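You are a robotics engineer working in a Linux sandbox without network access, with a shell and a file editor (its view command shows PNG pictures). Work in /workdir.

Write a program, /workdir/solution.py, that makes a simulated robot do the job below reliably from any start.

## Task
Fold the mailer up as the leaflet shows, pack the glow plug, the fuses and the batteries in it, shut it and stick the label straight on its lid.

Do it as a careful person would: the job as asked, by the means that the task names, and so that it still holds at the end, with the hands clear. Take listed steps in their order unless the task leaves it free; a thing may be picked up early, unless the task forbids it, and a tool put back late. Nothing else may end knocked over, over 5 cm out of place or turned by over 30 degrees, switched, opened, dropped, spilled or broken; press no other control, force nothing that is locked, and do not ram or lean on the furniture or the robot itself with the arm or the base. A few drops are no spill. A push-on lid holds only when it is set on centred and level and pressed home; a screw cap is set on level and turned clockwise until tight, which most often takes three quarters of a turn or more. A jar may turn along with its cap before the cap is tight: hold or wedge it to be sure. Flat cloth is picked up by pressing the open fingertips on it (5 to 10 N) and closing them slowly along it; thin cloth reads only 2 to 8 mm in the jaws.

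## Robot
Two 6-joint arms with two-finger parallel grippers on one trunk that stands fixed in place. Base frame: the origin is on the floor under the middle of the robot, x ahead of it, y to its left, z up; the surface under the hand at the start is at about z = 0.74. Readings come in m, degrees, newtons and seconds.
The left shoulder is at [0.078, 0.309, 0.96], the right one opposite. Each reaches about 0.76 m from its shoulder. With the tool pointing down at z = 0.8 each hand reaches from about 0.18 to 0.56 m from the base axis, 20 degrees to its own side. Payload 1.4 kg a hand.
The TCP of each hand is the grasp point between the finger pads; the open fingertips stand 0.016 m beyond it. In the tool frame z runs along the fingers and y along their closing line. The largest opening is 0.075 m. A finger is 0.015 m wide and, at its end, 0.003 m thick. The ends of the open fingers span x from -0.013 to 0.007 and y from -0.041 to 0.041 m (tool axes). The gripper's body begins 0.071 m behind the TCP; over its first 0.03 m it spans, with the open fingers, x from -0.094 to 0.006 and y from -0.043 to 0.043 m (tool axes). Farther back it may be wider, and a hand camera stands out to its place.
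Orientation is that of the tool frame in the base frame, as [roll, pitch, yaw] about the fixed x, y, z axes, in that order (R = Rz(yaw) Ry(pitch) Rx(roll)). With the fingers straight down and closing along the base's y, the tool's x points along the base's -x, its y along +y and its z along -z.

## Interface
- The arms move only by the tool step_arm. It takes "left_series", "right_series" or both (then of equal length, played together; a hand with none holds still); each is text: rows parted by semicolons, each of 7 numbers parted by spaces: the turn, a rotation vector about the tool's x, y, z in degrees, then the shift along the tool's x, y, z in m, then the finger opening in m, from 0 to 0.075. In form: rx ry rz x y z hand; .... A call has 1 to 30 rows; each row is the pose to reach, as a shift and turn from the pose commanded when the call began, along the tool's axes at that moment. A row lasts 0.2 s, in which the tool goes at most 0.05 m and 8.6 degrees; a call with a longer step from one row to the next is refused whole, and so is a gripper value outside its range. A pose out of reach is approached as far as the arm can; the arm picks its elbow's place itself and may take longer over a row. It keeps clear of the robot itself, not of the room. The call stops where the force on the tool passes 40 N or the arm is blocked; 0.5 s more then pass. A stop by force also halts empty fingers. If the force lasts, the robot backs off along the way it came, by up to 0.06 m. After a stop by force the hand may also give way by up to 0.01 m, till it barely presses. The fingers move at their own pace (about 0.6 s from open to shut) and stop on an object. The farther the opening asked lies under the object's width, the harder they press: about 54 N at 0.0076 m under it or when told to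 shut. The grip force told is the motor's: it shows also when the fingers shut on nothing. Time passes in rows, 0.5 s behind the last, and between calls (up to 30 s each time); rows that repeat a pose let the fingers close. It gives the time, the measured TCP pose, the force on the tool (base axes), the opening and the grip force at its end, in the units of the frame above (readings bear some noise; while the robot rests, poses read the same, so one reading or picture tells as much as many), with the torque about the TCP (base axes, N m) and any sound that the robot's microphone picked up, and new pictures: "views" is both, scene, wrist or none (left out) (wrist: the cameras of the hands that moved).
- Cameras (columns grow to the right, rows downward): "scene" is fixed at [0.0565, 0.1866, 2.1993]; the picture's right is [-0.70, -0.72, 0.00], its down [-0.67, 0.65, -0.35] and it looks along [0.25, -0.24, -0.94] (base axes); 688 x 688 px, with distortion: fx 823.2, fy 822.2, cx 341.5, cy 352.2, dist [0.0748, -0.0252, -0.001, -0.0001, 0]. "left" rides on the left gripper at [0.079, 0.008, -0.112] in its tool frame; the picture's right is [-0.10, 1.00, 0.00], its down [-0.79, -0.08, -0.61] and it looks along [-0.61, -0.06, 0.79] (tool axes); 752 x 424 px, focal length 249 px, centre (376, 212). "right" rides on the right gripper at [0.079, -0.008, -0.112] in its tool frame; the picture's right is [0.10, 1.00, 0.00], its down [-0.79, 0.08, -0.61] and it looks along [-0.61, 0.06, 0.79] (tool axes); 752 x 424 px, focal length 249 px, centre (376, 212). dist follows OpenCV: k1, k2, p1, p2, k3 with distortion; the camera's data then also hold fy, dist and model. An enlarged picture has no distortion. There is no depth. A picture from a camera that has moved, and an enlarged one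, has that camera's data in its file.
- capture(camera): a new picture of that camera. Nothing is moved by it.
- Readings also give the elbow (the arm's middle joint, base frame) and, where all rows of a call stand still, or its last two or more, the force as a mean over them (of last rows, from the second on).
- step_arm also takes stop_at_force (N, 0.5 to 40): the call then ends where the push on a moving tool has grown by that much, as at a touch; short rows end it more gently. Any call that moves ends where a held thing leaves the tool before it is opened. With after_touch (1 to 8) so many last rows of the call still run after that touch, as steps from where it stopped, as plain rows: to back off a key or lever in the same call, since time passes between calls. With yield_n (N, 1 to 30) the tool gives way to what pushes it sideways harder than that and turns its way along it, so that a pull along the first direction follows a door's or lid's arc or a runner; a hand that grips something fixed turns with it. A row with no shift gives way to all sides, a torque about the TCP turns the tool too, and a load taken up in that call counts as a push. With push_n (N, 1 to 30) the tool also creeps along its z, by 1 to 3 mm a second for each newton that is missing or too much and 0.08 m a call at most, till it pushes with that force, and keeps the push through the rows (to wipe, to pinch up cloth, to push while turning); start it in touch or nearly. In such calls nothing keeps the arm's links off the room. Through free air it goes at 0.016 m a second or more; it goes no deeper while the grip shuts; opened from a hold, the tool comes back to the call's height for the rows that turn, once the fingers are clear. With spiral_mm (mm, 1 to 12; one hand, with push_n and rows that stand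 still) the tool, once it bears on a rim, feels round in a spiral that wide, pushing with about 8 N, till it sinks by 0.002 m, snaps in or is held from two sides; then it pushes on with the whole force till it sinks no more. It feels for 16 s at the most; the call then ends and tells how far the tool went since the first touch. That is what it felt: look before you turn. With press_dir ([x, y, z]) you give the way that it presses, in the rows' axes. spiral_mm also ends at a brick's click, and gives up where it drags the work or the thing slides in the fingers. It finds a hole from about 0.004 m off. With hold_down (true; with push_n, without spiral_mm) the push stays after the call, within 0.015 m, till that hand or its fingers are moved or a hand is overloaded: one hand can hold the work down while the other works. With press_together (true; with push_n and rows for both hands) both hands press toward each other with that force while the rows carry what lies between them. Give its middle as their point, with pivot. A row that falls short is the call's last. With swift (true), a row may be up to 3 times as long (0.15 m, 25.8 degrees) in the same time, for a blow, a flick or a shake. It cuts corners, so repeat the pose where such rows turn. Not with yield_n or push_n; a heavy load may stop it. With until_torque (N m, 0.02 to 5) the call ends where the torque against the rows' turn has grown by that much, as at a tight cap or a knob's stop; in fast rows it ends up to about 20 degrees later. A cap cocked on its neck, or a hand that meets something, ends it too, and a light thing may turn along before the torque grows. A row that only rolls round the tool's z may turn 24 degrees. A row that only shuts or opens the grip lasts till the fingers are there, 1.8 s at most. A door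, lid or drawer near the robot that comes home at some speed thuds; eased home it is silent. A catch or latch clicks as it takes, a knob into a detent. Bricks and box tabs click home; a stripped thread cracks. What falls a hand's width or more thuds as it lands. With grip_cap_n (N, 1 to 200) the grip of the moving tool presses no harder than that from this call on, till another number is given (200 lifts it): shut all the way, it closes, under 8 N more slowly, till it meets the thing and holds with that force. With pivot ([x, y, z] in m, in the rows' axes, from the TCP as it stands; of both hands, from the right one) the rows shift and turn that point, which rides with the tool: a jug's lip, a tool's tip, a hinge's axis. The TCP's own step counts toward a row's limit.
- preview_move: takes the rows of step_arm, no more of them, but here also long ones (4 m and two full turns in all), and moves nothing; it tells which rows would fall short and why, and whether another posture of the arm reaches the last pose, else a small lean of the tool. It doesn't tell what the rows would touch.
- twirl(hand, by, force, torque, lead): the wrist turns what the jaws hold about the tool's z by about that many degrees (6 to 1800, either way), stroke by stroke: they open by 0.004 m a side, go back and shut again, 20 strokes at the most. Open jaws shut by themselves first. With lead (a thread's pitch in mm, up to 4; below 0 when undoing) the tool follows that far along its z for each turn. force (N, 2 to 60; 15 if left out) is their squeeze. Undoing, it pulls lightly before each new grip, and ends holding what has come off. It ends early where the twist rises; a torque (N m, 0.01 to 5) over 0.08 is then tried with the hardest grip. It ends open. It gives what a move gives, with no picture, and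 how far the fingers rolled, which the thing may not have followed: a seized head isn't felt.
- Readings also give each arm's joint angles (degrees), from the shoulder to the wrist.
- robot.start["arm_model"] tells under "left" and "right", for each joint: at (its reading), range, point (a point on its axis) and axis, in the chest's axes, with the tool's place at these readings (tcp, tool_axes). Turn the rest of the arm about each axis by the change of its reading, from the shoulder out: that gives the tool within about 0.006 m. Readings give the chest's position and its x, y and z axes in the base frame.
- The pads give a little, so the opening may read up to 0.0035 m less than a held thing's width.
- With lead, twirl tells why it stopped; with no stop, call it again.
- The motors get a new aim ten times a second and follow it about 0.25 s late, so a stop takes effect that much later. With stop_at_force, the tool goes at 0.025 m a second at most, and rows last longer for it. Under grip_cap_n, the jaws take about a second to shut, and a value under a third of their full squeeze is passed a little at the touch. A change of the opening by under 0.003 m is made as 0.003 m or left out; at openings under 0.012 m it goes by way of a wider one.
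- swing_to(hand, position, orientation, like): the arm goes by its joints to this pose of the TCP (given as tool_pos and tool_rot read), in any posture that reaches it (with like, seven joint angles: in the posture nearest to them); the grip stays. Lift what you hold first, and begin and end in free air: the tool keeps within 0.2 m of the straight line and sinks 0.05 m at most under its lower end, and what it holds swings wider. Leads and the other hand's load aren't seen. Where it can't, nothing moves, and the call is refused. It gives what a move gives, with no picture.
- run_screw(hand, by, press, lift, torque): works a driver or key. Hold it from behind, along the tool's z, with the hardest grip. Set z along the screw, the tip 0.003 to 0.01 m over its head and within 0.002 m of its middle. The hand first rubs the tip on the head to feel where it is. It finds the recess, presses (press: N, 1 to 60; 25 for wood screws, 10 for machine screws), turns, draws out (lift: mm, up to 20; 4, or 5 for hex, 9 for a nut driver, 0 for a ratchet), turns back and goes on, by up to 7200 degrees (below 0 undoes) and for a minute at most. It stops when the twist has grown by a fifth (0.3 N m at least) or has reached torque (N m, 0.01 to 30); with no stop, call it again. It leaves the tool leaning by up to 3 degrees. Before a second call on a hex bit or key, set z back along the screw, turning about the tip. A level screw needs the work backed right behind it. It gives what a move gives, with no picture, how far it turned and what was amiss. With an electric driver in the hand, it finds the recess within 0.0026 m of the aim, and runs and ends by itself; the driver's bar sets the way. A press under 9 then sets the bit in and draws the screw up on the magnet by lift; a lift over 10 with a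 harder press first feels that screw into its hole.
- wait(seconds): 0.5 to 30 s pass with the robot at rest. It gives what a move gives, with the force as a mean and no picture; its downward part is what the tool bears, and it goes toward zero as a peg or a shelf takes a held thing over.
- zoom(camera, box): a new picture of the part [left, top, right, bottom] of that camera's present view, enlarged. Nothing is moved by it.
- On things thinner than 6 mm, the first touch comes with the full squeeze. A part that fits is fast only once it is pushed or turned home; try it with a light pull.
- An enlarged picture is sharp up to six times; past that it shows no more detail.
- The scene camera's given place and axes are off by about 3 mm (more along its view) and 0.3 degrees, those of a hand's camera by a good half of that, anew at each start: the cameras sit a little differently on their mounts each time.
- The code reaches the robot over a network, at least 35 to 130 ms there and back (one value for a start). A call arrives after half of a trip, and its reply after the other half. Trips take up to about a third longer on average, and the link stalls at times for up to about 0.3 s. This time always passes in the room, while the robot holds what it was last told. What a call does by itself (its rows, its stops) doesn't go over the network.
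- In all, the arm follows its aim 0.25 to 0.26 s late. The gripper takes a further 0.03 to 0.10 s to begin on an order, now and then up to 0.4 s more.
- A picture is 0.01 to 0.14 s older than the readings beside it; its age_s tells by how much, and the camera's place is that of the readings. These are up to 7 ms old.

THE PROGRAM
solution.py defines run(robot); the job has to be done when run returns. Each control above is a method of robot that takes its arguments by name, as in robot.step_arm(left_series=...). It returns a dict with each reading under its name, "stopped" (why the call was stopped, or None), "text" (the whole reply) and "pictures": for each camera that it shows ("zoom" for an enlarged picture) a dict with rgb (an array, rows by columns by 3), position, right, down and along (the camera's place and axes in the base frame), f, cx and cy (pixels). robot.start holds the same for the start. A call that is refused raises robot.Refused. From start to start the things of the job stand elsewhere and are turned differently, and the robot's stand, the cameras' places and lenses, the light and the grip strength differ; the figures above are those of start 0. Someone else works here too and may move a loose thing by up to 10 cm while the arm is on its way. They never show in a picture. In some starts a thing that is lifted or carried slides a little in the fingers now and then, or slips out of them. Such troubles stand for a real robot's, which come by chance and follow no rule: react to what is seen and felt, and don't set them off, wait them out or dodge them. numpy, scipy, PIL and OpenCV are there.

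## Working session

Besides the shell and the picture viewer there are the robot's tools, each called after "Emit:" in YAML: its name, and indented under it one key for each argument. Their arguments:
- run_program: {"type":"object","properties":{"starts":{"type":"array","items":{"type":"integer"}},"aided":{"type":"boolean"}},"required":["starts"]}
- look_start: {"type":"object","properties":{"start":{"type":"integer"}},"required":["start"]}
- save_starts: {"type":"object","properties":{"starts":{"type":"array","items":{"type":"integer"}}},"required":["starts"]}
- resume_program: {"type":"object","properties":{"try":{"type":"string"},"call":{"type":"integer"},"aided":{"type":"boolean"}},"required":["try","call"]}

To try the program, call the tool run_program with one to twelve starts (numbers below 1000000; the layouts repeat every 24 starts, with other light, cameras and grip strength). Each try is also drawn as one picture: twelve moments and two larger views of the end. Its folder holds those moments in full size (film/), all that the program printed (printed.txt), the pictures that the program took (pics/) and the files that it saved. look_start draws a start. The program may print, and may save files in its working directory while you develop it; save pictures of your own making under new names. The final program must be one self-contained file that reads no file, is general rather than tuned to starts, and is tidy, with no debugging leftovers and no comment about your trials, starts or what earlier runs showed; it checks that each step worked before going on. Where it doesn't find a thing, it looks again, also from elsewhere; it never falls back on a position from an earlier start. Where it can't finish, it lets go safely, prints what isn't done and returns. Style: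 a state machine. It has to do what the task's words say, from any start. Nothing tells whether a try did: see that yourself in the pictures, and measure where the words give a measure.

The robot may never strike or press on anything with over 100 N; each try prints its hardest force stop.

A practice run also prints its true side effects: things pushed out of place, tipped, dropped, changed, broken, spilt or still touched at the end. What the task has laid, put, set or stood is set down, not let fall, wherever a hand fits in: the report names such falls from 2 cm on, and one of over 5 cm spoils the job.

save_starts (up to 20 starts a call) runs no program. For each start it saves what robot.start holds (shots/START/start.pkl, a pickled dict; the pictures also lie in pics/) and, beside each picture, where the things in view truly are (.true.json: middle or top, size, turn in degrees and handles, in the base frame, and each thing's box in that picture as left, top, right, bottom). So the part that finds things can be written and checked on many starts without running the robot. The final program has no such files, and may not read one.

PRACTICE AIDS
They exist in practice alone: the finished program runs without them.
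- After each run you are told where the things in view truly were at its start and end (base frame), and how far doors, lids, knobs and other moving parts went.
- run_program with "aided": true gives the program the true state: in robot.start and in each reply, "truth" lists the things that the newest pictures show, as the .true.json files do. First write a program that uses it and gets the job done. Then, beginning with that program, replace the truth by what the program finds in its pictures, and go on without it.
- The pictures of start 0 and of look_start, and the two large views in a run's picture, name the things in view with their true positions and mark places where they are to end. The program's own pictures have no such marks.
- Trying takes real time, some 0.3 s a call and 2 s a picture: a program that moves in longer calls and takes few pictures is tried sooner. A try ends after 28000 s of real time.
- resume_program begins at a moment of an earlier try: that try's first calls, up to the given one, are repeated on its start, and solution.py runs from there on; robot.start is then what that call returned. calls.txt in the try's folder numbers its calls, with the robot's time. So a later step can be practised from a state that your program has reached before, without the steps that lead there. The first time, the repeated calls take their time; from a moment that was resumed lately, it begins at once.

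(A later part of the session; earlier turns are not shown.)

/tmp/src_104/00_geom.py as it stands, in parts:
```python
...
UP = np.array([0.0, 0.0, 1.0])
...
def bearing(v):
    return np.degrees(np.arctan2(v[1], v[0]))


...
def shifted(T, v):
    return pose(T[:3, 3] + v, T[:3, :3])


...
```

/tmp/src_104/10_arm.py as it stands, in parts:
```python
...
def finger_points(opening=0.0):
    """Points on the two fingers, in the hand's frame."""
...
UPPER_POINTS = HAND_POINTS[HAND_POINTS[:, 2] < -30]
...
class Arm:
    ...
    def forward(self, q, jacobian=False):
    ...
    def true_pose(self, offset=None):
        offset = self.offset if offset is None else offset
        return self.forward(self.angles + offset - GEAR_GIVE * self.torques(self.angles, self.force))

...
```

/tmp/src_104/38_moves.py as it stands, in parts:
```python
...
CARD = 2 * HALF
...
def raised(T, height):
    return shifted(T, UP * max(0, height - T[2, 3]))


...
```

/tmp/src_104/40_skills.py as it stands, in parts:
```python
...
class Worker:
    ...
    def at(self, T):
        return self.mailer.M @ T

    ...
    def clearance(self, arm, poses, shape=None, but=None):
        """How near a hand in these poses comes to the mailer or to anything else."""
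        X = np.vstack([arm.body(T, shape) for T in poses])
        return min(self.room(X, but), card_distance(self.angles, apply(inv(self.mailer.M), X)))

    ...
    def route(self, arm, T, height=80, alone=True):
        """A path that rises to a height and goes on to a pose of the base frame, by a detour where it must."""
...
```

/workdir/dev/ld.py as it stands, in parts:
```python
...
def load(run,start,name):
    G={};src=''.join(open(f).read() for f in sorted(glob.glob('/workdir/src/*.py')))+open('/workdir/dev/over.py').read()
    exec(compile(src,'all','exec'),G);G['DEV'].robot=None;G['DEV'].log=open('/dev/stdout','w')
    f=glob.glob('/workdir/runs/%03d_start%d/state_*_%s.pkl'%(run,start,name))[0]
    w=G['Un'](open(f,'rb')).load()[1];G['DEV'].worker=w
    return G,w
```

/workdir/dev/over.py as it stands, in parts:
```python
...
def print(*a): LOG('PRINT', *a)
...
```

```bash
cd /workdir; sed -n 280,328p src/40_skills.py; cat dev/over.py | head -150; cat dev/x9.py 2>/dev/null || ls dev
```

```text
            path.to(self.at(shifted(bend.pose(step), bend.aside(step) * 12 * isinstance(bend, Lift))))
        self.mailer.expect(bend.outcome(angle), 6)
        self.rig.play(path.by(self.way(bend.aside(rest)) * 12).by(-path.pose[:3, 2] * 55))

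    def fold(self, move):
        """Bends a crease past the angle at which it is to stay, lets it set, and looks at it."""
        arm = self.hand[move.sign]
        self.touch(move)
        reached = self.stroke(arm, move.bend, move.goal)
        if move.goal > 60:
            self.rig.wait(3)
            REP('   dwell', arm)
        self.release(arm, move.bend, reached)
        self.let_off(move)

    def let_off(self, move):
        """Both hands rise from the mailer after a move, and look at it."""
        arm, holder = self.hand[move.sign], self.hand[-move.sign]
        if move.holding == 'pinch':
            self.rig.play(self.up(arm, 90))
            self.unpinch(holder)
        self.withdraw(90, arm, holder)

    def prise(self, move):
        """Presses on the card, draws the other finger in to a flat panel's edge, and tips the hand back."""
        arm, bend = self.hand[move.sign], move.bend
        self.park(self.other(arm))
        self.approach(50, (arm, bend.first))
        T, rest = self.at(bend.first), bend.left_at(move.goal)
        self.rig.play(Path(arm).grip(OPEN).to(shifted(T, UP * 8), rows=3))
        self.rig.settle(arm, shifted(T, UP * 8))
        for _ in range(4):
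            self.rig.play(Path(arm).to(T, -UP * 2, rows=2).to(T, -UP * 16, rows=3).dwell())
            self.rig.play(Path(arm).grip(OPEN - 13).dwell(3), grip_cap_n=25)
            REP('prise', arm)
            bend.first, bend.width = pose(self.where(arm)[:3, 3], bend.first[:3, :3]), arm.width
            path = Path(arm).grip(40).dwell(2)
            for angle in np.linspace(bend.start, move.goal, 8)[1:]:
                path.to(self.at(bend.pose(angle)), -UP * 18)
            self.rig.play(path.dwell(2), grip_cap_n=9)
            REP('prised', arm)
            if arm.width > 48:      # the edge has not slipped from the finger
                break
            self.rig.play(Path(arm).by(NO_FORCE, force=-UP * 6).grip(OPEN).dwell(3))
        self.mailer.expect({bend.crease: rest}, UNSURE)
        self.rig.play(Path(arm).to(self.at(bend.pose(rest)), -UP * 4).grip(OPEN).dwell(2))
        self.rig.play(Path(arm).by(self.way(AWAY[bend.panel]) * 4).by(UP * 60), grip_cap_n=200)
        self.look()



# ======== DEV OVERLAY
import os, io, time, pickle, base64, zlib, traceback
np.set_printoptions(precision=1, suppress=True, linewidth=200)
DEV = type('D', (), {})()
DEV.log = None; DEV.n = 0; DEV.t = 0; DEV.truth = {}; DEV.live = {}; DEV.k = 0; DEV.worker = None; DEV.trace = 0; DEV.pics = True; DEV.more = 0; DEV.keys = set(); DEV.keyed = 0
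def LOG(*a):
    if DEV.log is None: DEV.log = open('log.txt', 'w')
    __import__('builtins').print('%5.1f' % DEV.t, *[('%.1f' % x if isinstance(x, (float, np.floating)) else x) for x in a], file=DEV.log, flush=True)
def start_number():
    import re
    return int(re.findall(r'start(\d+)', os.getcwd())[-1])
def variant(): return start_number() // 24
def short(n): return ''.join(w[0].upper() if w in ('left', 'right') else w[:2] for w in n.split()).replace('frea', 'F').replace('baea', 'B')
TN = {'front': 'front wall', 'back': 'back wall', 'lid': 'lid', 'flap': 'tuck flap'}
for _s in ('left ', 'right '):
    TN.update({_s + 'front ear': _s + 'front ear', _s + 'back ear': _s + 'back ear', _s + 'outer': _s + 'outer wall', _s + 'top': _s + 'wall top', _s + 'inner': _s + 'inner wall', _s + 'wing': _s + 'lid wing'})
def true_angles(): return {n: DEV.live['mailer ' + TN[n]]['now'] for n in PANELS[1:] if 'mailer ' + TN[n] in DEV.live}
def fmt(a, lim=1.9): return ' '.join('%s=%.0f' % (short(n), v) for n, v in a.items() if abs(v) > lim)
def true_place():
    m = DEV.live.get('mailer')
    return '' if m is None else '@%.0f,%.0f,%.0f t%.0f' % (m['centre'][0] * 1000, m['centre'][1] * 1000, m['yaw'], m['tilt'])
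class Proxy:
    def __init__(s, r): s.r = r; s.start = r.start; s.Refused = r.Refused; s.note(r.start)
    def note(s, x):
        DEV.t = x.get('t', DEV.t)
        if x.get('truth') is not None:
            DEV.live = {t['name']: t for t in x['truth']}; DEV.truth.update(DEV.live)
    def __getattr__(s, n):
        def f(**k):
            t0 = DEV.t; x = getattr(s.r, n)(**k); DEV.n += 1; s.note(x)
            if x.get('stopped'): LOG('STOPPED', x['stopped'])
            new = set(x) - DEV.keys; DEV.keys |= new
            DEV.keyed = 1
            for line in x.get('text', '').split('\n') if n in ('step_arm', 'swing_to') else ():
                if line.strip() and not line.startswith(('t:', 'left_', 'right_', 'chest', 'stopped')) and 'joints allow' not in line and 'stops so far' not in line  and (getattr(DEV, 'alltext', 0) or not re.match(r'(played|ran|all) ', line)): LOG('TEXT', line.replace('out of reach, approached as far as the arm can', 'OOR')[:200], *(['rows', max(len(str(v).split(';')) for v in k.values()), 'in', DEV.t - t0] if 'reach' in line else []))
            if new and DEV.n > 1 and getattr(DEV, 'alltext', 0): LOG('KEYS', {k: x[k] for k in new if k not in ('text', 'pictures', 'truth') and not k.startswith(('left_', 'right_'))})
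            return x
        return f
def hull(opening):
    P = [finger_points(opening)[::7]]; w = 46 + opening * .32
    P.append([(x, y, z) for x in np.linspace(-95, 5, 9) for y in np.linspace(-w, w, 8) for z in (-87, -106)])
    P.append([(-45 + 30 * cos(a), 30 * sin(a), z) for a in range(0, 360, 30) for z in range(-110, -240, -15)])
    P.append([(x, y, z) for x in range(0, 101, 14) for y in (-22, 0, 22) for z in (-124, -150)])
    return np.vstack(P)
def card_gap(X, angles):
    best = (999, '')
    for n, F in panel_frames(angles).items():
        Y = apply(inv(F), X); d = np.hypot(np.maximum(outside(OUTLINE[n], Y), 0), Y[:, 2]).min() - HALF
        best = min(best, (d, n))
    return best
def REP(tag, *arms):
    w = DEV.worker; o = []
    for a in arms:
        o += [a.name[0], w.where(a)[:3, 3], 'aim', (inv(w.mailer.M) @ a.forward(a.aim))[:3, 3], 'F', w.mailer.M[:3, :3].T @ a.felt] + (['w', a.width] if a.width > 1 else [])
    LOG(tag, *o, '|', fmt(true_angles()), true_place())
def TRUE(arm):
    w = DEV.worker; k = w.mailer; p = w.rig.picture(arm.name); A = {**k.angles, **true_angles()}
    C = inv(k.M) @ k.camera(p); mount = inv(arm.forward(arm.angles)) @ p.pose @ pose(k.x[k.MOUNTS[arm.name]])
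    g = EdgeFit([View(p, C)], np.diag([8, 8, 8, 3, 3, 3]) ** 2, A, {}, np.zeros(6), [30, 20, 12, 8, 5, 3, 3])
    LOG('      true', (g.views[0].nudged(g.x) @ inv(mount))[:3, 3], g.x[3:6], g.matched, g.missed, fmt(true_angles()))
def TC(*names):
    m = DEV.live.get('mailer') or DEV.truth['mailer']; M = flat_pose(m['centre'][0] * 1000, m['centre'][1] * 1000, m['yaw'])
    for n in names:
        t = DEV.live.get(n); c = None if t is None else np.array(t['centre']) * 1000 - UP * 740
        LOG('  truly', n, *([] if t is None else [c, 'in mailer', apply(inv(M), c), wrap(t['yaw'] - m['yaw']), 'tilt', t['tilt']]))
def SNAP(r=170, p=None):
    w = DEV.worker
    if not DEV.pics: return
    pic = DEV.scene; p = w.mailer.M[:3, 3] + UP * 40 if p is None else p
    u = pic.pixels(p, pic.pose); r = r * pic.focal[0] / np.linalg.norm(p - pic.pose[:3, 3])
    w.rig.robot.zoom(camera='scene', box=[int(max(0, u[0] - r)), int(max(0, u[1] - r)), int(min(688, u[0] + r)), int(min(688, u[1] + r))])
_observe = Tracker.observe
def observe(self, *pictures):
    if not getattr(DEV, 'dry', 0):
        os.makedirs('obs', exist_ok=True); b = io.BytesIO()
        Pk(b).dump((self, [({k: getattr(p, k) for k in ('camera', 'focal', 'centre', 'distortion', 'pose')}, cv2.imencode('.png', p.rgb)[1]) for p in pictures], DEV.live))
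        open('obs/%03d.pkl' % (DEV.k + 1), 'wb').write(b.getvalue())
    before = self.x[24:27].copy(); A = dict(self.angles); t0 = time.time(); ok = _observe(self, *pictures); f = self.last_fit; DEV.k += 1
    for p in pictures:
        if p.camera == 'scene': DEV.scene = Picture.__new__(Picture); DEV.scene.__dict__ = {k: getattr(p, k) for k in ('pose', 'focal', 'centre', 'distortion')}
    T = true_angles(); d = self.x[24:27] - before
    LOG('  see%d' % DEV.k, ''.join(p.camera[0] for p in pictures), 'ok' if ok else 'FAIL', '%d/%d' % (f.matched, f.missed), 'd%.0f,%.0f,%.0f' % tuple(d), *([f.x[:f.n], time.time() - t0] if DEV.more else []),
        *['%s=%.0f(%s)' % (short(n), f.angles[n], '%.0f' % T[n] if n in T else '') for n in A if abs(f.angles[n] - A[n]) > 2 or abs(f.angles[n] - T.get(n, f.angles[n])) > 3])
    os.makedirs('fit', exist_ok=True); cv2.imwrite('fit/%03d.jpg' % DEV.k, drawfit(pictures, f))
    return ok
def drawfit(pictures, f):
    I = [p.rgb[..., ::-1].copy() for p in pictures]
    for u, g, s, h, n in zip(*f.marks): cv2.circle(I[n], tuple(np.round(u).astype(int).tolist()), 1, ((0, 255, 0) if s else (255, 200, 0)) if g else ((128, 128, 128) if h else (0, 0, 255) if s else (255, 0, 255)), -1)
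    return np.hstack([cv2.resize(i, (i.shape[1] * I[0].shape[0] // i.shape[0], I[0].shape[0])) for i in I])
Tracker.observe = observe
_play = Rig.play
def play(self, *paths, **options):
    from scipy.spatial import cKDTree
    w = DEV.worker; n = max(len(p.rows) for p in paths); worst = [(999, 0), (999, 0, ''), (999, 0)]
    for p in paths: p.dwell(n - len(p.rows))
    for i in range(n):
        H = {a.name: apply(a.forward(a.aim), hull(a.opening)) for a in self.arms.values()}
        for p in paths:
            H[p.arm.name] = X = p.arm.body(p.arm.forward(p.rows[i][0]), hull(p.rows[i][2]))
            body = X[np.r_[hull(p.rows[i][2])[:, 2] < -45, [True] * len(WRIST_POINTS)]]; d, name = card_gap(apply(inv(w.mailer.M), body), w.mailer.angles)
            worst[1] = min(worst[1], (d, i, p.arm.name[0] + ':' + name), (body[:, 2].min(), i, 'table'))
            worst[2] = min(worst[2], (shelf_distance(X), i))
        H = {a.name: a.body(a.command, hull(a.opening)) for a in self.arms.values()}
        for p in paths:
            q, f = p.rows[i][:2]; H[p.arm.name] = p.arm.body(p.arm.forward(q - p.arm.offset + (SERVO_GIVE + GEAR_GIVE) * p.arm.torques(q, f)), hull(p.rows[i][2]))
        worst[0] = min(worst[0], (cKDTree(H['left']).query(H['right'])[0].min(), i))
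    if worst[0][0] < 24: LOG('   !hands %.0f row %d/%d' % (*worst[0], n))
    if worst[1][0] < 1 and __import__('sys')._getframe(1).f_code.co_name not in ('haul', 'squeeze', 'draw_down'): LOG('   !card %.0f row %d %s' % worst[1], n)
    e = min((r[0][2] - p.arm.offset[2], p.arm.name[0]) for p in paths for r in p.rows)
    if e[0] < 39: LOG('   !elbow %.0f %s' % e, '/'.join([f.name for f in traceback.extract_stack() if f.name in dir(Job)][2:]))
    if worst[2][0] < 10: LOG('   !shelf %.0f row %d' % worst[2])
    if not DEV.trace: return _play(self, *paths, **options)
    first, step = DEV.trace; DEV.trace = 0; first = first % n
    cuts = sorted({0, n, *range(first, n, step)})
    for a, b in zip(cuts, cuts[1:]):
        part = []
        for p in paths:
            q = Path(p.arm); q.rows = p.rows[a:b]; part.append(q)
        _play(self, *part, **options); REP('    r%d' % b, *[p.arm for p in paths])
        if getattr(DEV, 'cam', 0): TRUE(self.arms[DEV.cam])
Rig.play = play
class Pk(pickle.Pickler):
    def persistent_id(s, o):
        if isinstance(o, type) and globals().get(o.__name__) is o and o.__name__ != 'Rotation': return ('c', o.__name__)
        if isinstance(o, Proxy): return ('robot',)
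        if type(o).__name__ == 'EdgeFit': return ('none',)
class Un(pickle.Unpickler):
    def persistent_load(s, p): return globals()[p[1]] if p[0] == 'c' else DEV.robot if p[0] == 'robot' else None
def SAVE(name):
    b = io.BytesIO(); Pk(b).dump((name, DEV.worker, DEV.n, DEV.k, DEV.scene.__dict__, DEV.truth))
    open('state_%d_%d_%s.pkl' % (start_number(), round(DEV.t * 10), name), 'wb').write(b.getvalue())
STATES = {}
def begin(robot, make):
    """returns (worker, name of the saved state or None)"""
    DEV.robot = Proxy(robot)
    if DEV.t > 0.5:
        key = min((k for k in STATES if k[0] == start_number()), key=lambda k: abs(k[1] - DEV.t * 10))
        name, DEV.worker, DEV.n, DEV.k, sc, tr = Un(io.BytesIO(zlib.decompress(base64.b64decode(STATES[key])))).load()
        DEV.scene = Picture.__new__(Picture); DEV.scene.__dict__ = sc; DEV.truth = {**tr, **DEV.truth}; LOG('resumed', key, name)
        for k, v in dict(front_enough=70, wings_enough=86, stretch=(22, 22)).items(): DEV.worker.__dict__.setdefault(k, v)
        DEV.worker.rig.__dict__.setdefault('clicks', 0); DEV.worker.rig.resting = True; w = DEV.worker
        if not hasattr(w, 'things'): w.cartons, w.label = goods(), Label(); w.things = w.cartons + [w.label]
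        for a in w.rig.arms.values(): a.__dict__.setdefault('shape', HAND_POINTS)
        return DEV.worker, name
    DEV.worker = make(DEV.robot)
    return DEV.worker, None
def print(*a): LOG('PRINT', *a)
def run(robot):
_step=Job.step
def step(self,state):
    n=DEV.n;t=time.time();A=dict(self.angles);new=_step(self,state)
    if DEV.n>n or getattr(DEV,'dry',0) and state!='take_stock' and time.time()-t>1:
        DEV.states=getattr(DEV,'states',0)+1;M=self.mailer.M;T=true_angles()
        LOG('--',state,*(['>',new] if new!='take_stock' else []),'|',*['%s=%.0f%s'%(short(k),v,'(%.0f)'%T[k] if k in T else '') for k,v in self.angles.items() if abs(v-A[k])>3 or abs(v-T.get(k,v))>6],'@%.0f,%.0f,%.0f'%(M[0,3],M[1,3],bearing(M[:3,0])),*([true_place()] if T else []),'c%d'%(DEV.n+DEV.snap))
        if not getattr(DEV,'dry',0):
            if DEV.snap: SNAP(230)
            SAVE('%s%d'%(new,DEV.n))
    return 'done' if new in DEV.stop else new
Job.step=step;DEV.stop=();DEV.snap=True
def experiment(robot):
    w,name=begin(robot,Job)
    if name: Job.survey=lambda self:name.rstrip('0123456789').replace('done','take_stock')
    w.run()
```

```bash
cd /workdir; cat src/38_moves.py
```

```text
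# ---------------------------------------------------------------- where fingers meet the card

CARD = 2 * HALF
WALL = 61       # the height of a double wall
LID = 60.5      # the height of the shut lid
ELASTIC = 16    # a crease bent by less than this springs back all the way
WALLS = ('front', 'back')
SIDES = {1: 'right', -1: 'left'}
KEPT = 0.55     # the share of a deep bend that stays
MIDDLE = pose([0, 40, 0])       # the flat mailer turns in the least room about this point
LIFTED = 10     # from this angle on, fingers get under a panel's edge
UPRIGHT = 64    # an ear that stays at this angle is folded


def on_edge(panel, angles, x, R, overlap):
    """Shut fingers that bear on a panel's free edge from outside and reach past it by the overlap."""
    F, away = panel_frames(angles)[panel], AWAY[panel]
    edge = away * (OUTLINE[panel] @ away[:2]).max() + abs(np.cross(away, UP)) * x
    along, normal = F[:3, :3] @ away, F[:3, 2]
    inward = -R[:, 1] * np.sign(R[:, 1] @ away)
    face = unit(np.cross(np.cross(away, UP), inward))
    face = unit(face * -np.sign(face @ R[:, 2]) + 0.17 * inward)
    tip = apply(F, edge - UP * HALF) - overlap * (face if face @ normal > 0 else along)
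    return pose(tip - 3 * inward, R)


def on_face(panel, angles, spot, R):
    """Shut fingers that bear on a panel's outer face, with their tips behind a spot on it."""
    F = panel_frames(angles)[panel]
    points = SHUT_FINGERS @ R.T @ F[:3, :3] + [*spot, 0]
    depth = points[outside(OUTLINE[panel], points) < 0, 2].max() + HALF
    return pose(apply(F, [*spot, -depth]), R)


class Bend:
    """The way of a hand that bends a crease.

    place(angles) gives the hand's pose. panel is the one that it pushes: across, and inward to its crease.
    give tells how far other creases yield meanwhile.
    """

    def __init__(self, angles, crease, panel, place, push, inward=0.0, give=None):
        self.rest, self.crease, self.panel, self.place = dict(angles), crease, panel, place
        self.push, self.inward, self.give = push, inward, give or {}
        self.start = angles[crease]
        self.shift, self.outward, self.easing = np.zeros(3), 0.0, (45, 75)
        self.marks = (60, 100, 125)     # the angles at which the hand checks that it keeps its way

    def load(self, angle):
        return np.clip((angle - self.start) / ELASTIC, 0, 1)

    def angles(self, angle):
        given = {name: self.rest[name] + give * self.load(angle) for name, give in self.give.items()}
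        return {**self.rest, **given, self.crease: angle}

    def pose(self, angle):
        return shifted(self.place(self.angles(angle)), self.shift)

    def opening(self, angle):
        return 0

    def directions(self, angle):
        """Along the pushed panel, away from its crease, and across it."""
        F = panel_frames(self.angles(angle))[self.panel]
        return F[:3, :3] @ AWAY[self.panel], F[:3, 2]

    def aside(self, angle):
        """The level direction in which the fingers come off the card."""
        along, across = self.directions(angle)
        upright_crease = self.panel.endswith(('ear', 'wing'))
        return heading(bearing(-across)) if upright_crease else AWAY[self.panel]

    def force(self, angle):
        along, across = self.directions(angle)
        return across * self.push * self.load(angle) + along * (self.outward - np.interp(angle, self.easing, [self.inward, 0]))

    def left_at(self, angle):
        """The angle that the crease keeps after it was bent to this one."""
        return max(self.start, KEPT * angle - np.interp(angle, [20, 130], [8, 0]))

    def outcome(self, angle):
        """The angles that all creases concerned keep."""
        given = {name: self.rest[name] + max(0, give - ELASTIC) for name, give in self.give.items()}
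        return {**given, self.crease: self.left_at(angle)}


def room_under(panel, angles, R):
    """How far fingers can reach past a panel's edge before they meet the table."""
    return max(0, on_edge(panel, angles, 0, R, 0)[2, 3] - standing(R, 0, 0)[2, 3])


def edge_bend(angles, crease, panel, x, R, overlap, push, inward, give=None):
    """A bend by a free edge, with as much of the overlap as there is room for."""
    overlap = min(overlap, room_under(panel, angles, R) / -R[2, 2])
    return Bend(angles, crease, panel, lambda bent: on_edge(panel, bent, x, R, overlap), push, inward, give)


class Prise(Bend):
    """Lifts a flat panel with one hand: one finger bears on the card behind the crease, and the other grips the edge."""

    def __init__(self, angles, panel, x, camera):
        super().__init__(angles, panel, panel, None, 0)
        away = AWAY[panel]
        edge = away * (OUTLINE[panel] @ away[:2]).max() + [x, 0, HALF]
        self.first, self.width = pose(edge + away * (5 - OPEN / 2), attitude(camera, (bearing(away), 2.2))), OPEN

    def pose(self, angle):
        away = AWAY[self.panel]
        pivot = self.first[:3, 3] - away * (self.width / 2 + 1.5) + UP * HALF
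        R = turn(np.cross(away, UP) * (angle - self.start) / 1.1)
        return pose(pivot - R @ pivot, R) @ self.first

    def opening(self, angle):
        return OPEN


class Lift(Bend):
    """Lifts a flat side: the pad of an open finger bears on its edge from outside, and rises."""

    def __init__(self, angles, side):
        super().__init__(angles, side + ' outer', side + ' inner', None, 2.5, 9.5, {side + ' top': 30, side + ' inner': 16})
        self.easing, self.sign = (2, 25), AWAY[self.panel][0]

    def pose(self, angle):
        T = on_edge(self.panel, self.angles(angle), 0, leaning(off_the_lid(self.rest), 7, self.sign), 0)
        return shifted(T, self.shift - T[:3, 1] * np.sign(T[0, 1]) * self.sign * (3 + self.opening(angle) / 2))

    def opening(self, angle):
        return 44


def leaning(forward, outward, sign):
    """With the lid away from the robot: a hand that leans back from the lid, and out to the side of that sign."""
    return attitude(-90, (-90, forward), (90 - 90 * sign, outward))


def off_the_lid(angles):
    """How far a hand over a side has to lean back to keep clear of the lid."""
    return np.interp(angles['back'], [58, 90], [0, 27])


def ear_bend(angles, ear):
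    sign = AWAY[ear][0]

    def place(bent):
        angle = bent[ear]
        if 'front' in ear:
            R = leaning(np.interp(angle, [0, 150], [5, 25]), np.interp(angle, [0, 150], [20, 10]), sign)
            return on_face(ear, bent, (sign * 122, -84), R)
        R = leaning(np.interp(angle, [15, 85, 150], [0, 38, 45]), np.interp(angle, [70, 150], [45, 12]), sign)
        return on_face(ear, bent, (sign * 119, 80), R)

    return Bend(angles, ear, ear, place, 1.8, 0.8)


def wing_bend(angles, wing):
    sign = AWAY[wing][0]

    def place(bent):
        angle = bent[wing]
        bent['lid'] += np.interp(angle, [40, 110, 150], [2, 0, -13]) * min(1, (angle - angles[wing]) / ELASTIC)
        return on_face(wing, bent, (sign * 118, 174), leaning(np.interp(angle, [15, 85, 155], [0, 35, 48]), 50, sign))

    bend = Bend(angles, wing, wing, place, 1.8, 0.8)
    bend.marks = (45, 75, 100, 125)
    return bend


def on_base(sign):
    return standing(leaning(32, 12, sign), sign * 35, -2, CARD)


def over_wall(sign):
    """Fingertips on the base, from a hand that reaches over a double wall."""
    return standing(leaning(27, 15, sign), sign * 28, -6, CARD)


def on_wall(sign):
    return standing(leaning(28, 35, sign), sign * 89, -12, WALL)


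def on_front(angles, camera, x, lean):
    """Fingers astride the front wall."""
    R = attitude(camera, (camera, lean), (-90, np.clip(90 - angles['front'], 0, 24)))
    return pose(apply(panel_frames(angles)['front'], [x * cos(camera), -88, 0]), R)


def on_corner(angles, sign, lean, opening, panel):
    """Fingers astride the flap's crease, with the front one on the flap or the back one on the lid."""
    R = attitude(90 - 90 * sign, (90 - 90 * sign, 18), (-90, lean))
    way = 1 if panel == 'flap' else -1
    spot = apply(panel_frames(angles)[panel], (sign * 15, 227.3 + 30 * way, -HALF))
    return pose(spot + R[:, 1] * np.sign(R[1, 1]) * way * opening / 2 - R[:, 2] * 2, R)


def on_flap(angles, sign):
    """Fingers that take the flap by its faces."""
    R = attitude(90 - 90 * sign, (90 - 90 * sign, 20), (-90, angles['back'] + angles['lid'] + angles['flap'] - 90))
    return pose(apply(panel_frames(angles)['flap'], (sign * 25, 236, 0)), R)


def between(stages, step=12):
    """Rows of numbers that lead from each stage to the next, without the first."""
    stages = np.array(stages, float)
    return [a + t * (b - a) for a, b in zip(stages, stages[1:])
            for t in np.linspace(0, 1, int(abs(b - a).max() / step) + 2)[1:]]


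def ear_spots(angles, sign, reach=35):
    """Spots on the slanting top edges of the front and the back ear at one side, this far from their creases."""
    frames, side = panel_frames(angles), SIDES[sign]
    x, y = sign * (90 + reach), np.interp(reach, [28, 52.5], [111, 97])
    return np.array([apply(frames[side + ' front ear'], (x, -y, 0)), apply(frames[side + ' back ear'], (x, y, 0))])


def on_ears(angles, sign, reach=35):
    """Open fingers that lie across these spots: their pose and opening."""
    front, back = ear_spots(angles, sign, reach)
    R = attitude(90 + 90 * sign, (90 - 90 * sign, 50))
    return pose((front + back) / 2 + R @ [14, 0, 8], R), back[1] - front[1] - 9


def double_wall(sign):
    """The angles of a side that is rolled in."""
    return {SIDES[sign] + part: angle for part, angle in ((' outer', 90), (' top', 88), (' inner', 92), (' front ear', 90), (' back ear', 90))}


class Roll(Bend):
    """Raises a side wall and rolls its inner wall down: first with one finger, then between the two.

    Its angle is the outer wall's up to 90, and goes on with the turn of the inner wall.
    """

    def __init__(self, angles, side):
        super().__init__(angles, side + ' outer', side + ' inner', None, 1.7, 1.0)
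        self.top, self.sign = side + ' top', AWAY[self.panel][0]
        turned = angles[self.top] + angles[self.panel]
        self.begun = 105 + turned if turned > 65 else 0      # the angle to which an earlier roll has left it

    def angles(self, angle):
        turned = max(self.rest[self.top] + self.rest[self.panel] + 15 * self.load(angle), angle - 90)
        top = min(turned * 0.72, 105)
        return {**self.rest, self.crease: min(angle, 90), self.top: top, self.panel: turned - top}

    def grasp(self, angle):
        """The hand's pose and opening."""
        if angle < self.begun:
            T, opening = self.grasp(self.begun)
            frames = [panel_frames(self.angles(stage))[self.crease] for stage in (angle, self.begun)]
            return frames[0] @ inv(frames[1]) @ T, opening
        lean = np.interp(angle, [90, 180, 240], [30, 13, -7])
        R = leaning(31, lean, self.sign)
        outward = R[:, 1] * np.sign(R[0, 1]) * self.sign
        upper = on_edge(self.panel, self.angles(angle), 0, R, np.interp(angle, [220, 250], [36, 10]))
        upper = shifted(upper, -outward * np.interp(angle, [150, 225], [0, 3]))
        wall = 93.2 + HALF + np.interp(angle, [135, 190, 245], [30, 16, 4])
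        opening = 72 if angle < 135 else np.clip((wall - self.sign * upper[0, 3]) / cos(lean), 14, 72)
        return shifted(upper, outward * opening / 2), opening

    def pose(self, angle):
        return self.grasp(angle)[0]

    def opening(self, angle):
        return self.grasp(angle)[1]

    def force(self, angle):
        along, across = self.directions(angle)
        wall = -AWAY[self.panel] * np.interp(angle, [200, 270], [0, 2])
        push = np.interp(angle, [60, 120, 160, 220, 240], [self.push, 3, 5.5, 5.5, 1]) * self.load(angle)
        return across * push + along * np.interp(angle, [45, 90, 220, 240], [-1, 0, 0, 2]) + wall

    def outcome(self, angle):
        return double_wall(self.sign)


def has_handle(angles):
    """Whether the mailer can be taken by its front wall."""
    return angles['front'] > 45 > angles['lid']


def flat_spots(angles):
    """Where fingertips can bear on the mailer to drag it."""
    if angles['lid'] > 45:
        return [(0, 0, LID)]
    spots = [('base', 0, 0), ('lid', 0, 168), ('flap', 0, 248), ('back', 0, 85)]
    for sign, side in SIDES.items():
        spots += [(panel, sign * x, y) for panel, x, y in (
            ('base', 60, 0), (side + ' inner', 188, 0), (side + ' outer', 122, 0), ('front', 45, -84),
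            (side + ' front ear', 112, -84), (side + ' back ear', 112, 84), (side + ' wing', 100, 180))]
    frames = panel_frames(angles)
    return [(x, y, CARD) for panel, x, y in spots if apply(frames[panel], (x, y, 0))[2] < 9]


# ---------------------------------------------------------------- the order of the folds

class Move:
    """A bend up to a goal, by the right hand (sign 1) or the left one (-1), and where the other hand holds the mailer.

    keys are poses that the hands pass, each with its hand's sign.
    """

    def __init__(self, sign, bend, goal, held=None, holding='press'):
        self.sign, self.bend, self.goal, self.held, self.holding = sign, bend, goal, held, holding
        self.name = 'bending the %s to %d degrees' % (bend.crease, goal)
        poses = [bend.pose(angle) for angle in np.linspace(bend.start, goal, 4)]
        self.beside = shifted(poses[0], bend.aside(bend.start) * (9 if isinstance(bend, Lift) else 12))
        self.above = shifted(self.beside, -poses[0][:3, 2] * 55)
        self.keys = [(sign, T) for T in poses + [shifted(self.beside, bend.aside(bend.start) * bend.opening(bend.start) / 2), raised(self.above, 85)]]
        self.keys += [] if held is None else [(-sign, held), (-sign, raised(held, 85))]


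def raised(T, height):
    return shifted(T, UP * max(0, height - T[2, 3]))


def wall_move(angles, side, enough):
    """The next move that stands the back wall up, and the front wall to this angle, with the lid to the left (side 1) or the right (-1)."""
    x, camera = -35 * side, 90 + 90 * side
    if any(angles[name] > 40 for name in PANELS if name.endswith('ear')):
        return None
    if angles['back'] < 30 and angles['flap'] < LIFTED:
        return Move(-side, Prise(angles, 'flap', x, camera), 42)
    if angles['front'] < LIFTED:
        return Move(-side, Prise(angles, 'front', x, camera), 42)
    if angles['back'] < 60 and angles['front'] < 45:
        bend = edge_bend(angles, 'back', 'flap', 1.5 * x, attitude(camera, (90, 35)), 22, 1.3, 0.7, {'lid': 12, 'flap': 4})
        return Move(-side, bend, 131, standing(attitude(camera, (-90, 50)), 0, -35, CARD))
    if angles['front'] < enough:
        lean, y = (35, 35) if angles['back'] < 30 else (10, 13)
        bend = edge_bend(angles, 'front', 'front', x, attitude(camera, (-90, 45)), 16, 5.5, 2)
        bend.marks = (60, 85, 97, 108, 118, 128)
        return Move(side, bend, 139, standing(attitude(camera, (90, lean)), x, y, CARD))
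    return None


def rolled(angles, sign):
    """Whether a side is a double wall. Only then does its outer wall stay upright."""
    outer, top, inner = (angles[SIDES[sign] + part] for part in (' outer', ' top', ' inner'))
    return outer > 80 and top + inner > 90


def holding_down(angles, sign):
    return over_wall(sign) if rolled(angles, sign) else on_base(sign)


def ear_move(angles):
    """The next move that folds an ear in, with the lid away from the robot."""
    for sign, side in SIDES.items():
        for ear in (side + ' back ear', side + ' front ear'):
            if angles[ear] < UPRIGHT and angles[side + ' outer'] < 25:
                return Move(sign, ear_bend(angles, ear), 150, holding_down(angles, -sign))
    return None


def side_move(angles):
    """The next move that lifts both sides off the table, raises one and rolls it into a double wall."""
    rooms = {sign: room_under(side + ' inner', angles, leaning(0, 0, sign)) for sign, side in SIDES.items() if not rolled(angles, sign)}
    for sign in sorted(rooms, key=lambda sign: rooms[sign] >= 4):
        side, room, held = SIDES[sign], rooms[sign], holding_down(angles, -sign)
        outer, top, inner = (side + part for part in (' outer', ' top', ' inner'))
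        if room < 4:
            return Move(sign, Lift(angles, side), 17, held)
        if room < 68 and angles[outer] < 45:
            R = leaning(off_the_lid(angles), 25, sign)
            return Move(sign, edge_bend(angles, outer, inner, 0, R, min(room - 2, 14), 1.7, 2, {top: 12, inner: 16}), 70, held)
        if rolled(angles, -sign):
            return Move(sign, Roll(angles, side), 250, on_front(angles, 90 + 90 * sign, 40, 42), 'pinch')
        return Move(sign, Roll(angles, side), 250, on_ears(angles, -sign)[0], 'clamp')
    return None


def wing_move(angles, enough):
    """The next move that folds a wing of the lid to this angle, while the other hand pinches the front wall."""
    for sign, side in SIDES.items():
        if angles[side + ' wing'] < enough:
            return Move(sign, wing_bend(angles, side + ' wing'), 168, on_front(angles, 90 + 90 * sign, 40, 25), 'pinch')
    return None


def rehearse(angles, next_move):
    """All moves that follow from these angles, and the angles in the end."""
    moves = []
    while move := next_move(angles):
        moves.append(move)
        angles = {**angles, **move.bend.outcome(move.goal)}
    return moves, angles
```

```bash
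cd /workdir; cat dev/ed.py dev/dryall.sh dev/drysum.sh dev/elb.sh dev/v.sh dev/ov.sh dev/ld.py; ls dev | tr '\n' ' '; ls runs/104_start106 | head -30; grep -n "RESYNC\|TROUBLE\|^ *[0-9.]* --" runs/104_start106/log.txt | tail -25 | cut -c1-200
```

```text
def sub(f,*pairs):
    s=open('/workdir/src/'+f).read()
    for a,b in pairs:
        assert s.count(a)==1,(f,a,s.count(a));s=s.replace(a,b)
    open('/workdir/src/'+f,'w').write(s)
def cut(f,a,b,new):
    s=open('/workdir/src/'+f).read();i=s.index(a);j=len(s) if b is None else s.index(b,i)
    open('/workdir/src/'+f,'w').write(s[:i]+new+s[j:])
#!/bin/bash
cd /workdir; export OMP_NUM_THREADS=1 OPENBLAS_NUM_THREADS=1
L=${@:-$(seq 0 23)}
echo $L | tr ' ' '\n' | xargs -P2 -n1 python3 dev/dry.py
#!/bin/bash
for n in ${@:-$(seq 0 23)}; do f=/tmp/dry/start$n/log.txt
echo "L$n t=$(tail -1 $f | cut -c1-6) drags=$(grep -c ' drag ' $f) moves=$(grep -c ' move \[' $f) hands=$(grep '!hands' $f | awk '{print $3}' | sort -n | head -3 | tr '\n' ,) shelf=$(grep '!shelf' $f | awk '{print $3}' | sort -n | head -2| tr '\n' ,) $(grep -e TROUBLE -e TRACE -e Stopped $f | cut -c1-200 | sort -k2 -u | head -3)"
done
#!/bin/bash
cat "$@" | grep '!elbow' | awk '{k=$4" "$5; n[k]++; if(!(k in m)||$3<m[k])m[k]=$3} END{for(k in n)print m[k],n[k],k}' | sort -n
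#!/bin/bash
# v.sh RUN START from to [grep-v pattern]
f=/workdir/runs/$(printf %03d $((10#$1)))_start$2/log.txt
awk -v a=$3 -v b=$4 '$1>=a && $1<=b' $f | grep -v "spot \|PRINT Not\| site \|${5:-xxxx}" | sed -E 's/array\(//g; s/\]\)/]/g; s/ +/ /g; s/\[ /[/g; s/ \]/]/g; s/([0-9])\.[0-9]?([] ,])/\1\2/g' | cut -c1-${W:-200}
#!/bin/bash
# state overview: dev/ov.sh RUN START...
r=$1; shift
for s in "$@"; do echo; echo "== $s"; grep -E "TROUBLE|PRINT Stopped|^ *[0-9.]+ -- " runs/$(printf %03d $r)_start$s/log.txt | awk '{ if ($2=="--") { if ($3!=last) {if (n>1) printf "x%d", n; printf " %d:%s", $1, $3; n=1} else n++; last=$3 } else {if (n>1) printf "x%d", n; n=0; last=""; print "\n   ", substr($0,1,170)} } END {if (n>1) printf "x%d", n}'; done; echo
# load(run,start,name) -> G, worker
import glob,io,pickle,numpy as np,os
def load(run,start,name):
    G={};src=''.join(open(f).read() for f in sorted(glob.glob('/workdir/src/*.py')))+open('/workdir/dev/over.py').read()
    exec(compile(src,'all','exec'),G);G['DEV'].robot=None;G['DEV'].log=open('/dev/stdout','w')
    f=glob.glob('/workdir/runs/%03d_start%d/state_*_%s.pkl'%(run,start,name))[0]
    w=G['Un'](open(f,'rb')).load()[1];G['DEV'].worker=w
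    return G,w
a.png an3.py an4.py an6.py b.png b.sh cal.pkl chk.py dry.py dryall.sh dryr.py drysum.sh e1.py e2.py e3.py e4.py e5.py e6.py e7.py e8.py e9.py ed.py elb.sh harv.py k.py ld.py lg.sh lga.sh lgb.sh lib.py m0.png m1.png m2.png m3.png mk.py mont.py ob.py ob2.py off.py ov.sh over.py r1.py rect.py replay.py rmap.py rolls.sh rv.sh sheet.py t1.py t10.py t11.py t12.py t13.py t14.py t15.py t16.py t17.py t18.py t19.py t2.py t20.py t21.py t22.py t23.py t24.py t25.py t26.py t27.py t28.py t29.py t3.py t30.py t31.py t32.py t33.py t34.py t35.py t36.py t37.py t38.py t39.py t4.py t40.py t41.py t42.py t5.py t6.py t7.py t8.py t9.py v.sh vis.py vt.py w.sh warn.py x1.py x10.py x11.py x12.py x13.py x14.py x15.py x16.py x17.py x18.py x19.py x2.py x20.py x3.py x4.py x5.py x6.py x7.py x8.py x9.py calls.txt
film
film.png
fit
log.txt
obs
pics
printed.txt
solution.py
state_106_102_lay_plan9.pkl
state_106_10318_pack707.pkl
state_106_10563_check_packing722.pkl
state_106_10767_check_packing741.pkl
state_106_10806_take_stock749.pkl
state_106_11081_pack766.pkl
state_106_11305_check_packing781.pkl
state_106_11361_take_stock787.pkl
state_106_11639_take_stock806.pkl
state_106_11866_pack823.pkl
state_106_11969_recover833.pkl
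state_106_12072_take_stock841.pkl
state_106_12172_take_stock849.pkl
state_106_12271_take_stock857.pkl
state_106_12367_take_stock865.pkl
state_106_1237_take_stock95.pkl
state_106_12468_take_stock873.pkl
state_106_12568_take_stock881.pkl
state_106_12670_take_stock889.pkl
state_106_12774_take_stock897.pkl
state_106_1566_take_stock122.pkl
301:1080.6 -- check_packing | Rto=88(81) Rin=92(99) Lto=88(80) Lin=92(100) @422,-3,-89 @424,9,-87 t0 c749
304:1108.1 -- pack > pack | Rto=88(81) Rin=92(99) @422,-3,-89 @424,9,-87 t0 c766
307:1130.5 -- set_carton_in > check_packing | Rto=88(81) Rin=92(99) Lto=88(80) @421,-2,-88 @424,9,-87 t0 c781
310:1136.1 -- check_packing | Rto=88(81) Rin=92(99) Lto=88(80) Lin=92(100) @421,-2,-88 @424,9,-87 t0 c787
317:1163.9 -- move_carton | Rto=88(81) Rin=92(99) @421,-2,-88 @424,9,-87 t0 c806
320:1186.6 -- pack > pack | Rto=88(81) Rin=92(99) @421,-2,-88 @424,9,-87 t0 c823
321:1195.0 RESYNC left 0.0 [-15.4  -6.3  17.6]
323:1196.9 TROUBLE set_carton_in the left hand cannot reach its place
324:1196.9 -- set_carton_in > recover | Rto=88(81) Rin=92(98) @320,-50,-36 @318,-54,-29 t0 c833
327:1207.2 -- recover | Rto=88(81) Rin=92(98) Lto=88(80) @309,-58,-31 @319,-54,-30 t0 c841
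328:1207.2 TROUBLE set_carton_in the left hand cannot reach its place
330:1217.2 -- recover | Rto=88(81) Lto=88(80) @309,-60,-31 @319,-54,-30 t0 c849
331:1217.2 TROUBLE set_carton_in the left hand cannot reach its place
333:1227.1 -- recover | Rto=88(81) Lto=88(80) Lin=92(99) @309,-59,-31 @319,-54,-30 t0 c857
334:1227.1 TROUBLE set_carton_in the left hand cannot reach its place
336:1236.7 -- recover | Rto=88(81) Lto=88(80) @309,-59,-31 @319,-54,-30 t0 c865
337:1236.7 TROUBLE set_carton_in the left hand cannot reach its place
339:1246.8 -- recover | Rto=88(81) Lto=88(80) @309,-59,-31 @319,-54,-30 t0 c873
340:1246.8 TROUBLE set_carton_in the left hand cannot reach its place
342:1256.8 -- recover | Rto=88(81) Lto=88(80) @309,-59,-31 @319,-54,-30 t0 c881
343:1256.8 TROUBLE set_carton_in the left hand cannot reach its place
345:1267.0 -- recover | Rto=88(81) Lto=88(80) @309,-58,-31 @319,-54,-30 t0 c889
346:1267.0 TROUBLE set_carton_in the left hand cannot reach its place
348:1277.4 -- recover | Rto=88(81) Lto=88(80) @308,-59,-32 @319,-54,-30 t0 c897
349:1277.4 TROUBLE set_carton_in the left hand cannot reach its place
```

```bash
cd /workdir; sed -n 311,323p runs/104_start106/log.txt | cut -c1-220; sed -n 815,835p runs/104_start106/calls.txt | cut -c1-150; ls runs/104_start106/pics | tail -48 | grep png | tr '\n' ' '
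```

```text
1136.1 drag fuses [669.9 278.1] [563. 258.] [132]
1147.5   spot fuses left (array([676. , 274.2,   9.6]), 72)
1156.7 landed (array([-4.9, -0.8, -0.2]), array([-2.4,  0.2, 15.1]))
1159.7 hauling lag [1] l [-250.4  155.2   19.2] aim [-251.3  155.9   19. ] F [-0.9  4.9  9.7] | fr=90 fl=25 RF=90 Rou=90 Rto=81 Rin=99 LB=90 @424,9,-87 t0
1159.7 dragged [573.3 253.9   9.6] 19.2
1163.9   spot fuses left (array([573.5, 250.6,   9.4]), 72)
1163.9 -- move_carton | Rto=88(81) Rin=92(99) @421,-2,-88 @424,9,-87 t0 c806
1173.4   spot fuses left (array([571.5, 255.5,   9.9]), 73)
1186.6 gripped fuses 38.7 [ 1.   0.  -1.8]
1186.6 -- pack > pack | Rto=88(81) Rin=92(99) @421,-2,-88 @424,9,-87 t0 c823
1195.0 RESYNC left 0.0 [-15.4  -6.3  17.6]
1196.9   see72 lr ok 182/64 d-101,-48,53 li=-0(3) Rto=88(81) Rin=92(98)
1196.9 TROUBLE set_carton_in the left hand cannot reach its place
815 1176.8 s step_arm
816 1178.0 s wait
817 1178.8 s step_arm
818 1179.9 s wait
819 1180.8 s step_arm
820 1182.0 s step_arm
821 1183.1 s wait
822 1186.6 s step_arm
823 1186.8 s zoom
824 1193.9 s step_arm
825 1195.0 s wait
826 1195.8 s swing_to
827 1196.9 s wait
828 1197.0 s capture
829 1197.2 s capture
830 1197.7 s capture
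831 1198.3 s capture
832 1198.8 s capture
833 1199.5 s zoom
834 1201.3 s step_arm
835 1202.1 s step_arm
899_left.png 900_right.png 901_zoom.png 907_left.png 908_right.png 909_zoom.png 915_left.png 916_right.png 917_zoom.png 923_left.png 924_right.png 925_zoom.png 931_left.png 932_right.png 933_zoom.png 939_left.png 940_right.png 941_zoom.png 948_left.png 949_right.png 950_zoom.png 956_left.png 957_right.png 958_zoom.png 
```

```bash
cd /workdir; ls runs/104_start106/pics | grep png | awk -F_ '$1>860 && $1<900' | tr '\n' ' '; cat > /tmp/t.py <<'E'
import sys; sys.path.insert(0,'/workdir/dev')
from ld import load
import numpy as np
G,w=load(104,106,'pack823')
globals().update(G)
arm=w.left; carton=w.load[0]
print('true',arm.true_pose()[:3,3], arm.aim, w.angles)
upper = np.vstack([finger_points(carton.size[1] + 6)[400:], UPPER_POINTS])
def over(T, z): return shifted(T, [0, -max(0, z - 26) / 3, z])
berths = [shifted(T, UP * (CARD + 1 - (arm.shape @ T[2, :3]).min())) for T in carton.berths()]
T = max(berths, key=lambda T: min(7, w.clearance(arm, [w.at(over(T, z)) for z in range(0, 81, 10)], upper)))
goal=w.at(raised(over(T,80),90))
p=w.route(arm,goal,90)
for r in p.rows:
    T=arm.forward(r[0]); print(T[:3,3], round(bearing(T[:3,0])), r[0], round(w.clearance(arm,[T]),1))
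E
python3 /tmp/t.py
```

```text
  0.0 PRINT true [571.8 256.5   8.2] [ 14.2  65.2  56.7  55.7 129.9  86.1] {'front': 90, 'back': 90, 'lid': np.float64(-2.50984933450647), 'flap': np.float64(26.3175347830867), 'right front ear': 90, 'right back ear': 90, 'right outer': 90, 'right top': 88, 'right inner': 92, 'right wing': 0.0, 'left front ear': 90, 'left back ear': 90, 'left outer': 90, 'left top': 88, 'left inner': 92, 'left wing': 0.0}
  0.0 PRINT [571.5 255.5   9.8] -107 [ 14.2  65.2  56.7  55.7 129.9  86.1] 23.4
  0.0 PRINT [571.5 255.5  36.5] -107 [ 14.2  62.8  55.2  59.6 129.9  86.1] 23.6
  0.0 PRINT [571.5 255.5  63.3] -107 [ 14.2  60.9  52.6  64.  129.9  86.1] 22.4
  0.0 PRINT [571.4 255.5  90. ] -107 [ 14.2  59.7  48.8  69.  129.9  86.1] 21.2
  0.0 PRINT [573.8 285.2  96.6] -107 [ 10.8  56.7  52.9  65.1 129.5  81.7] 24.3
  0.0 PRINT [573.8 315.2 103.3] -107 [  7.4  53.7  57.   61.1 129.1  77.3] 34.8
  0.0 PRINT [571.4 345.5 110. ] -107 [  3.9  50.7  61.2  57.2 128.7  72.9] 40.0
  0.0 PRINT [564.8 304.7 120.6] -113 [  8.6  47.   65.4  55.6 128.4  71.3] 31.7
  0.0 PRINT [554.2 265.5 130.6] -119 [ 13.2  43.3  69.7  54.1 128.1  69.7] 14.1
  0.0 PRINT [539.9 228.3 139.7] -125 [ 17.9  39.6  74.   52.5 127.8  68.2] 10.4
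  0.0 PRINT [522.2 193.4 148.1] -131 [ 22.5  35.9  78.3  51.  127.5  66.6] 11.1
  0.0 PRINT [501.5 161.3 155.7] -137 [ 27.1  32.2  82.6  49.5 127.2  65. ] 16.0
  0.0 PRINT [478.2 132.1 162.4] -143 [ 31.8  28.4  86.8  47.9 126.9  63.4] 9.2
  0.0 PRINT [452.8 106.  168.1] -149 [ 36.4  24.7  91.1  46.4 126.6  61.9] 11.6
  0.0 PRINT [425.5  83.3 172.9] -155 [ 41.   21.   95.4  44.8 126.3  60.3] 12.0
  0.0 PRINT [397.   64.  176.7] -160 [ 45.7  17.3  99.7  43.3 126.   58.7] 37.8
  0.0 PRINT [367.6  48.1 179.6] -166 [ 50.3  13.6 104.   41.7 125.7  57.1] 40.0
  0.0 PRINT [337.7  35.5 181.4] -172 [ 54.9   9.9 108.3  40.2 125.4  55.6] 39.9
  0.0 PRINT [307.8  26.3 182.2] -178 [ 59.6   6.1 112.5  38.6 125.1  54. ] 40.0
  0.0 PRINT [334.8  20.6 161.3] -178 [ 56.   11.2 111.8  32.4 123.5  50.3] 22.5
  0.0 PRINT [362.5  18.6 139.3] -178 [ 52.5  16.2 111.1  26.1 121.9  46.5] 33.3
  0.0 PRINT [390.3  20.5 116.2] -178 [ 49.   21.2 110.4  19.8 120.3  42.8] 40.0
  0.0 PRINT [417.8  26.3  92.2] -178 [ 45.4  26.2 109.6  13.6 118.7  39.1] 23.9
```

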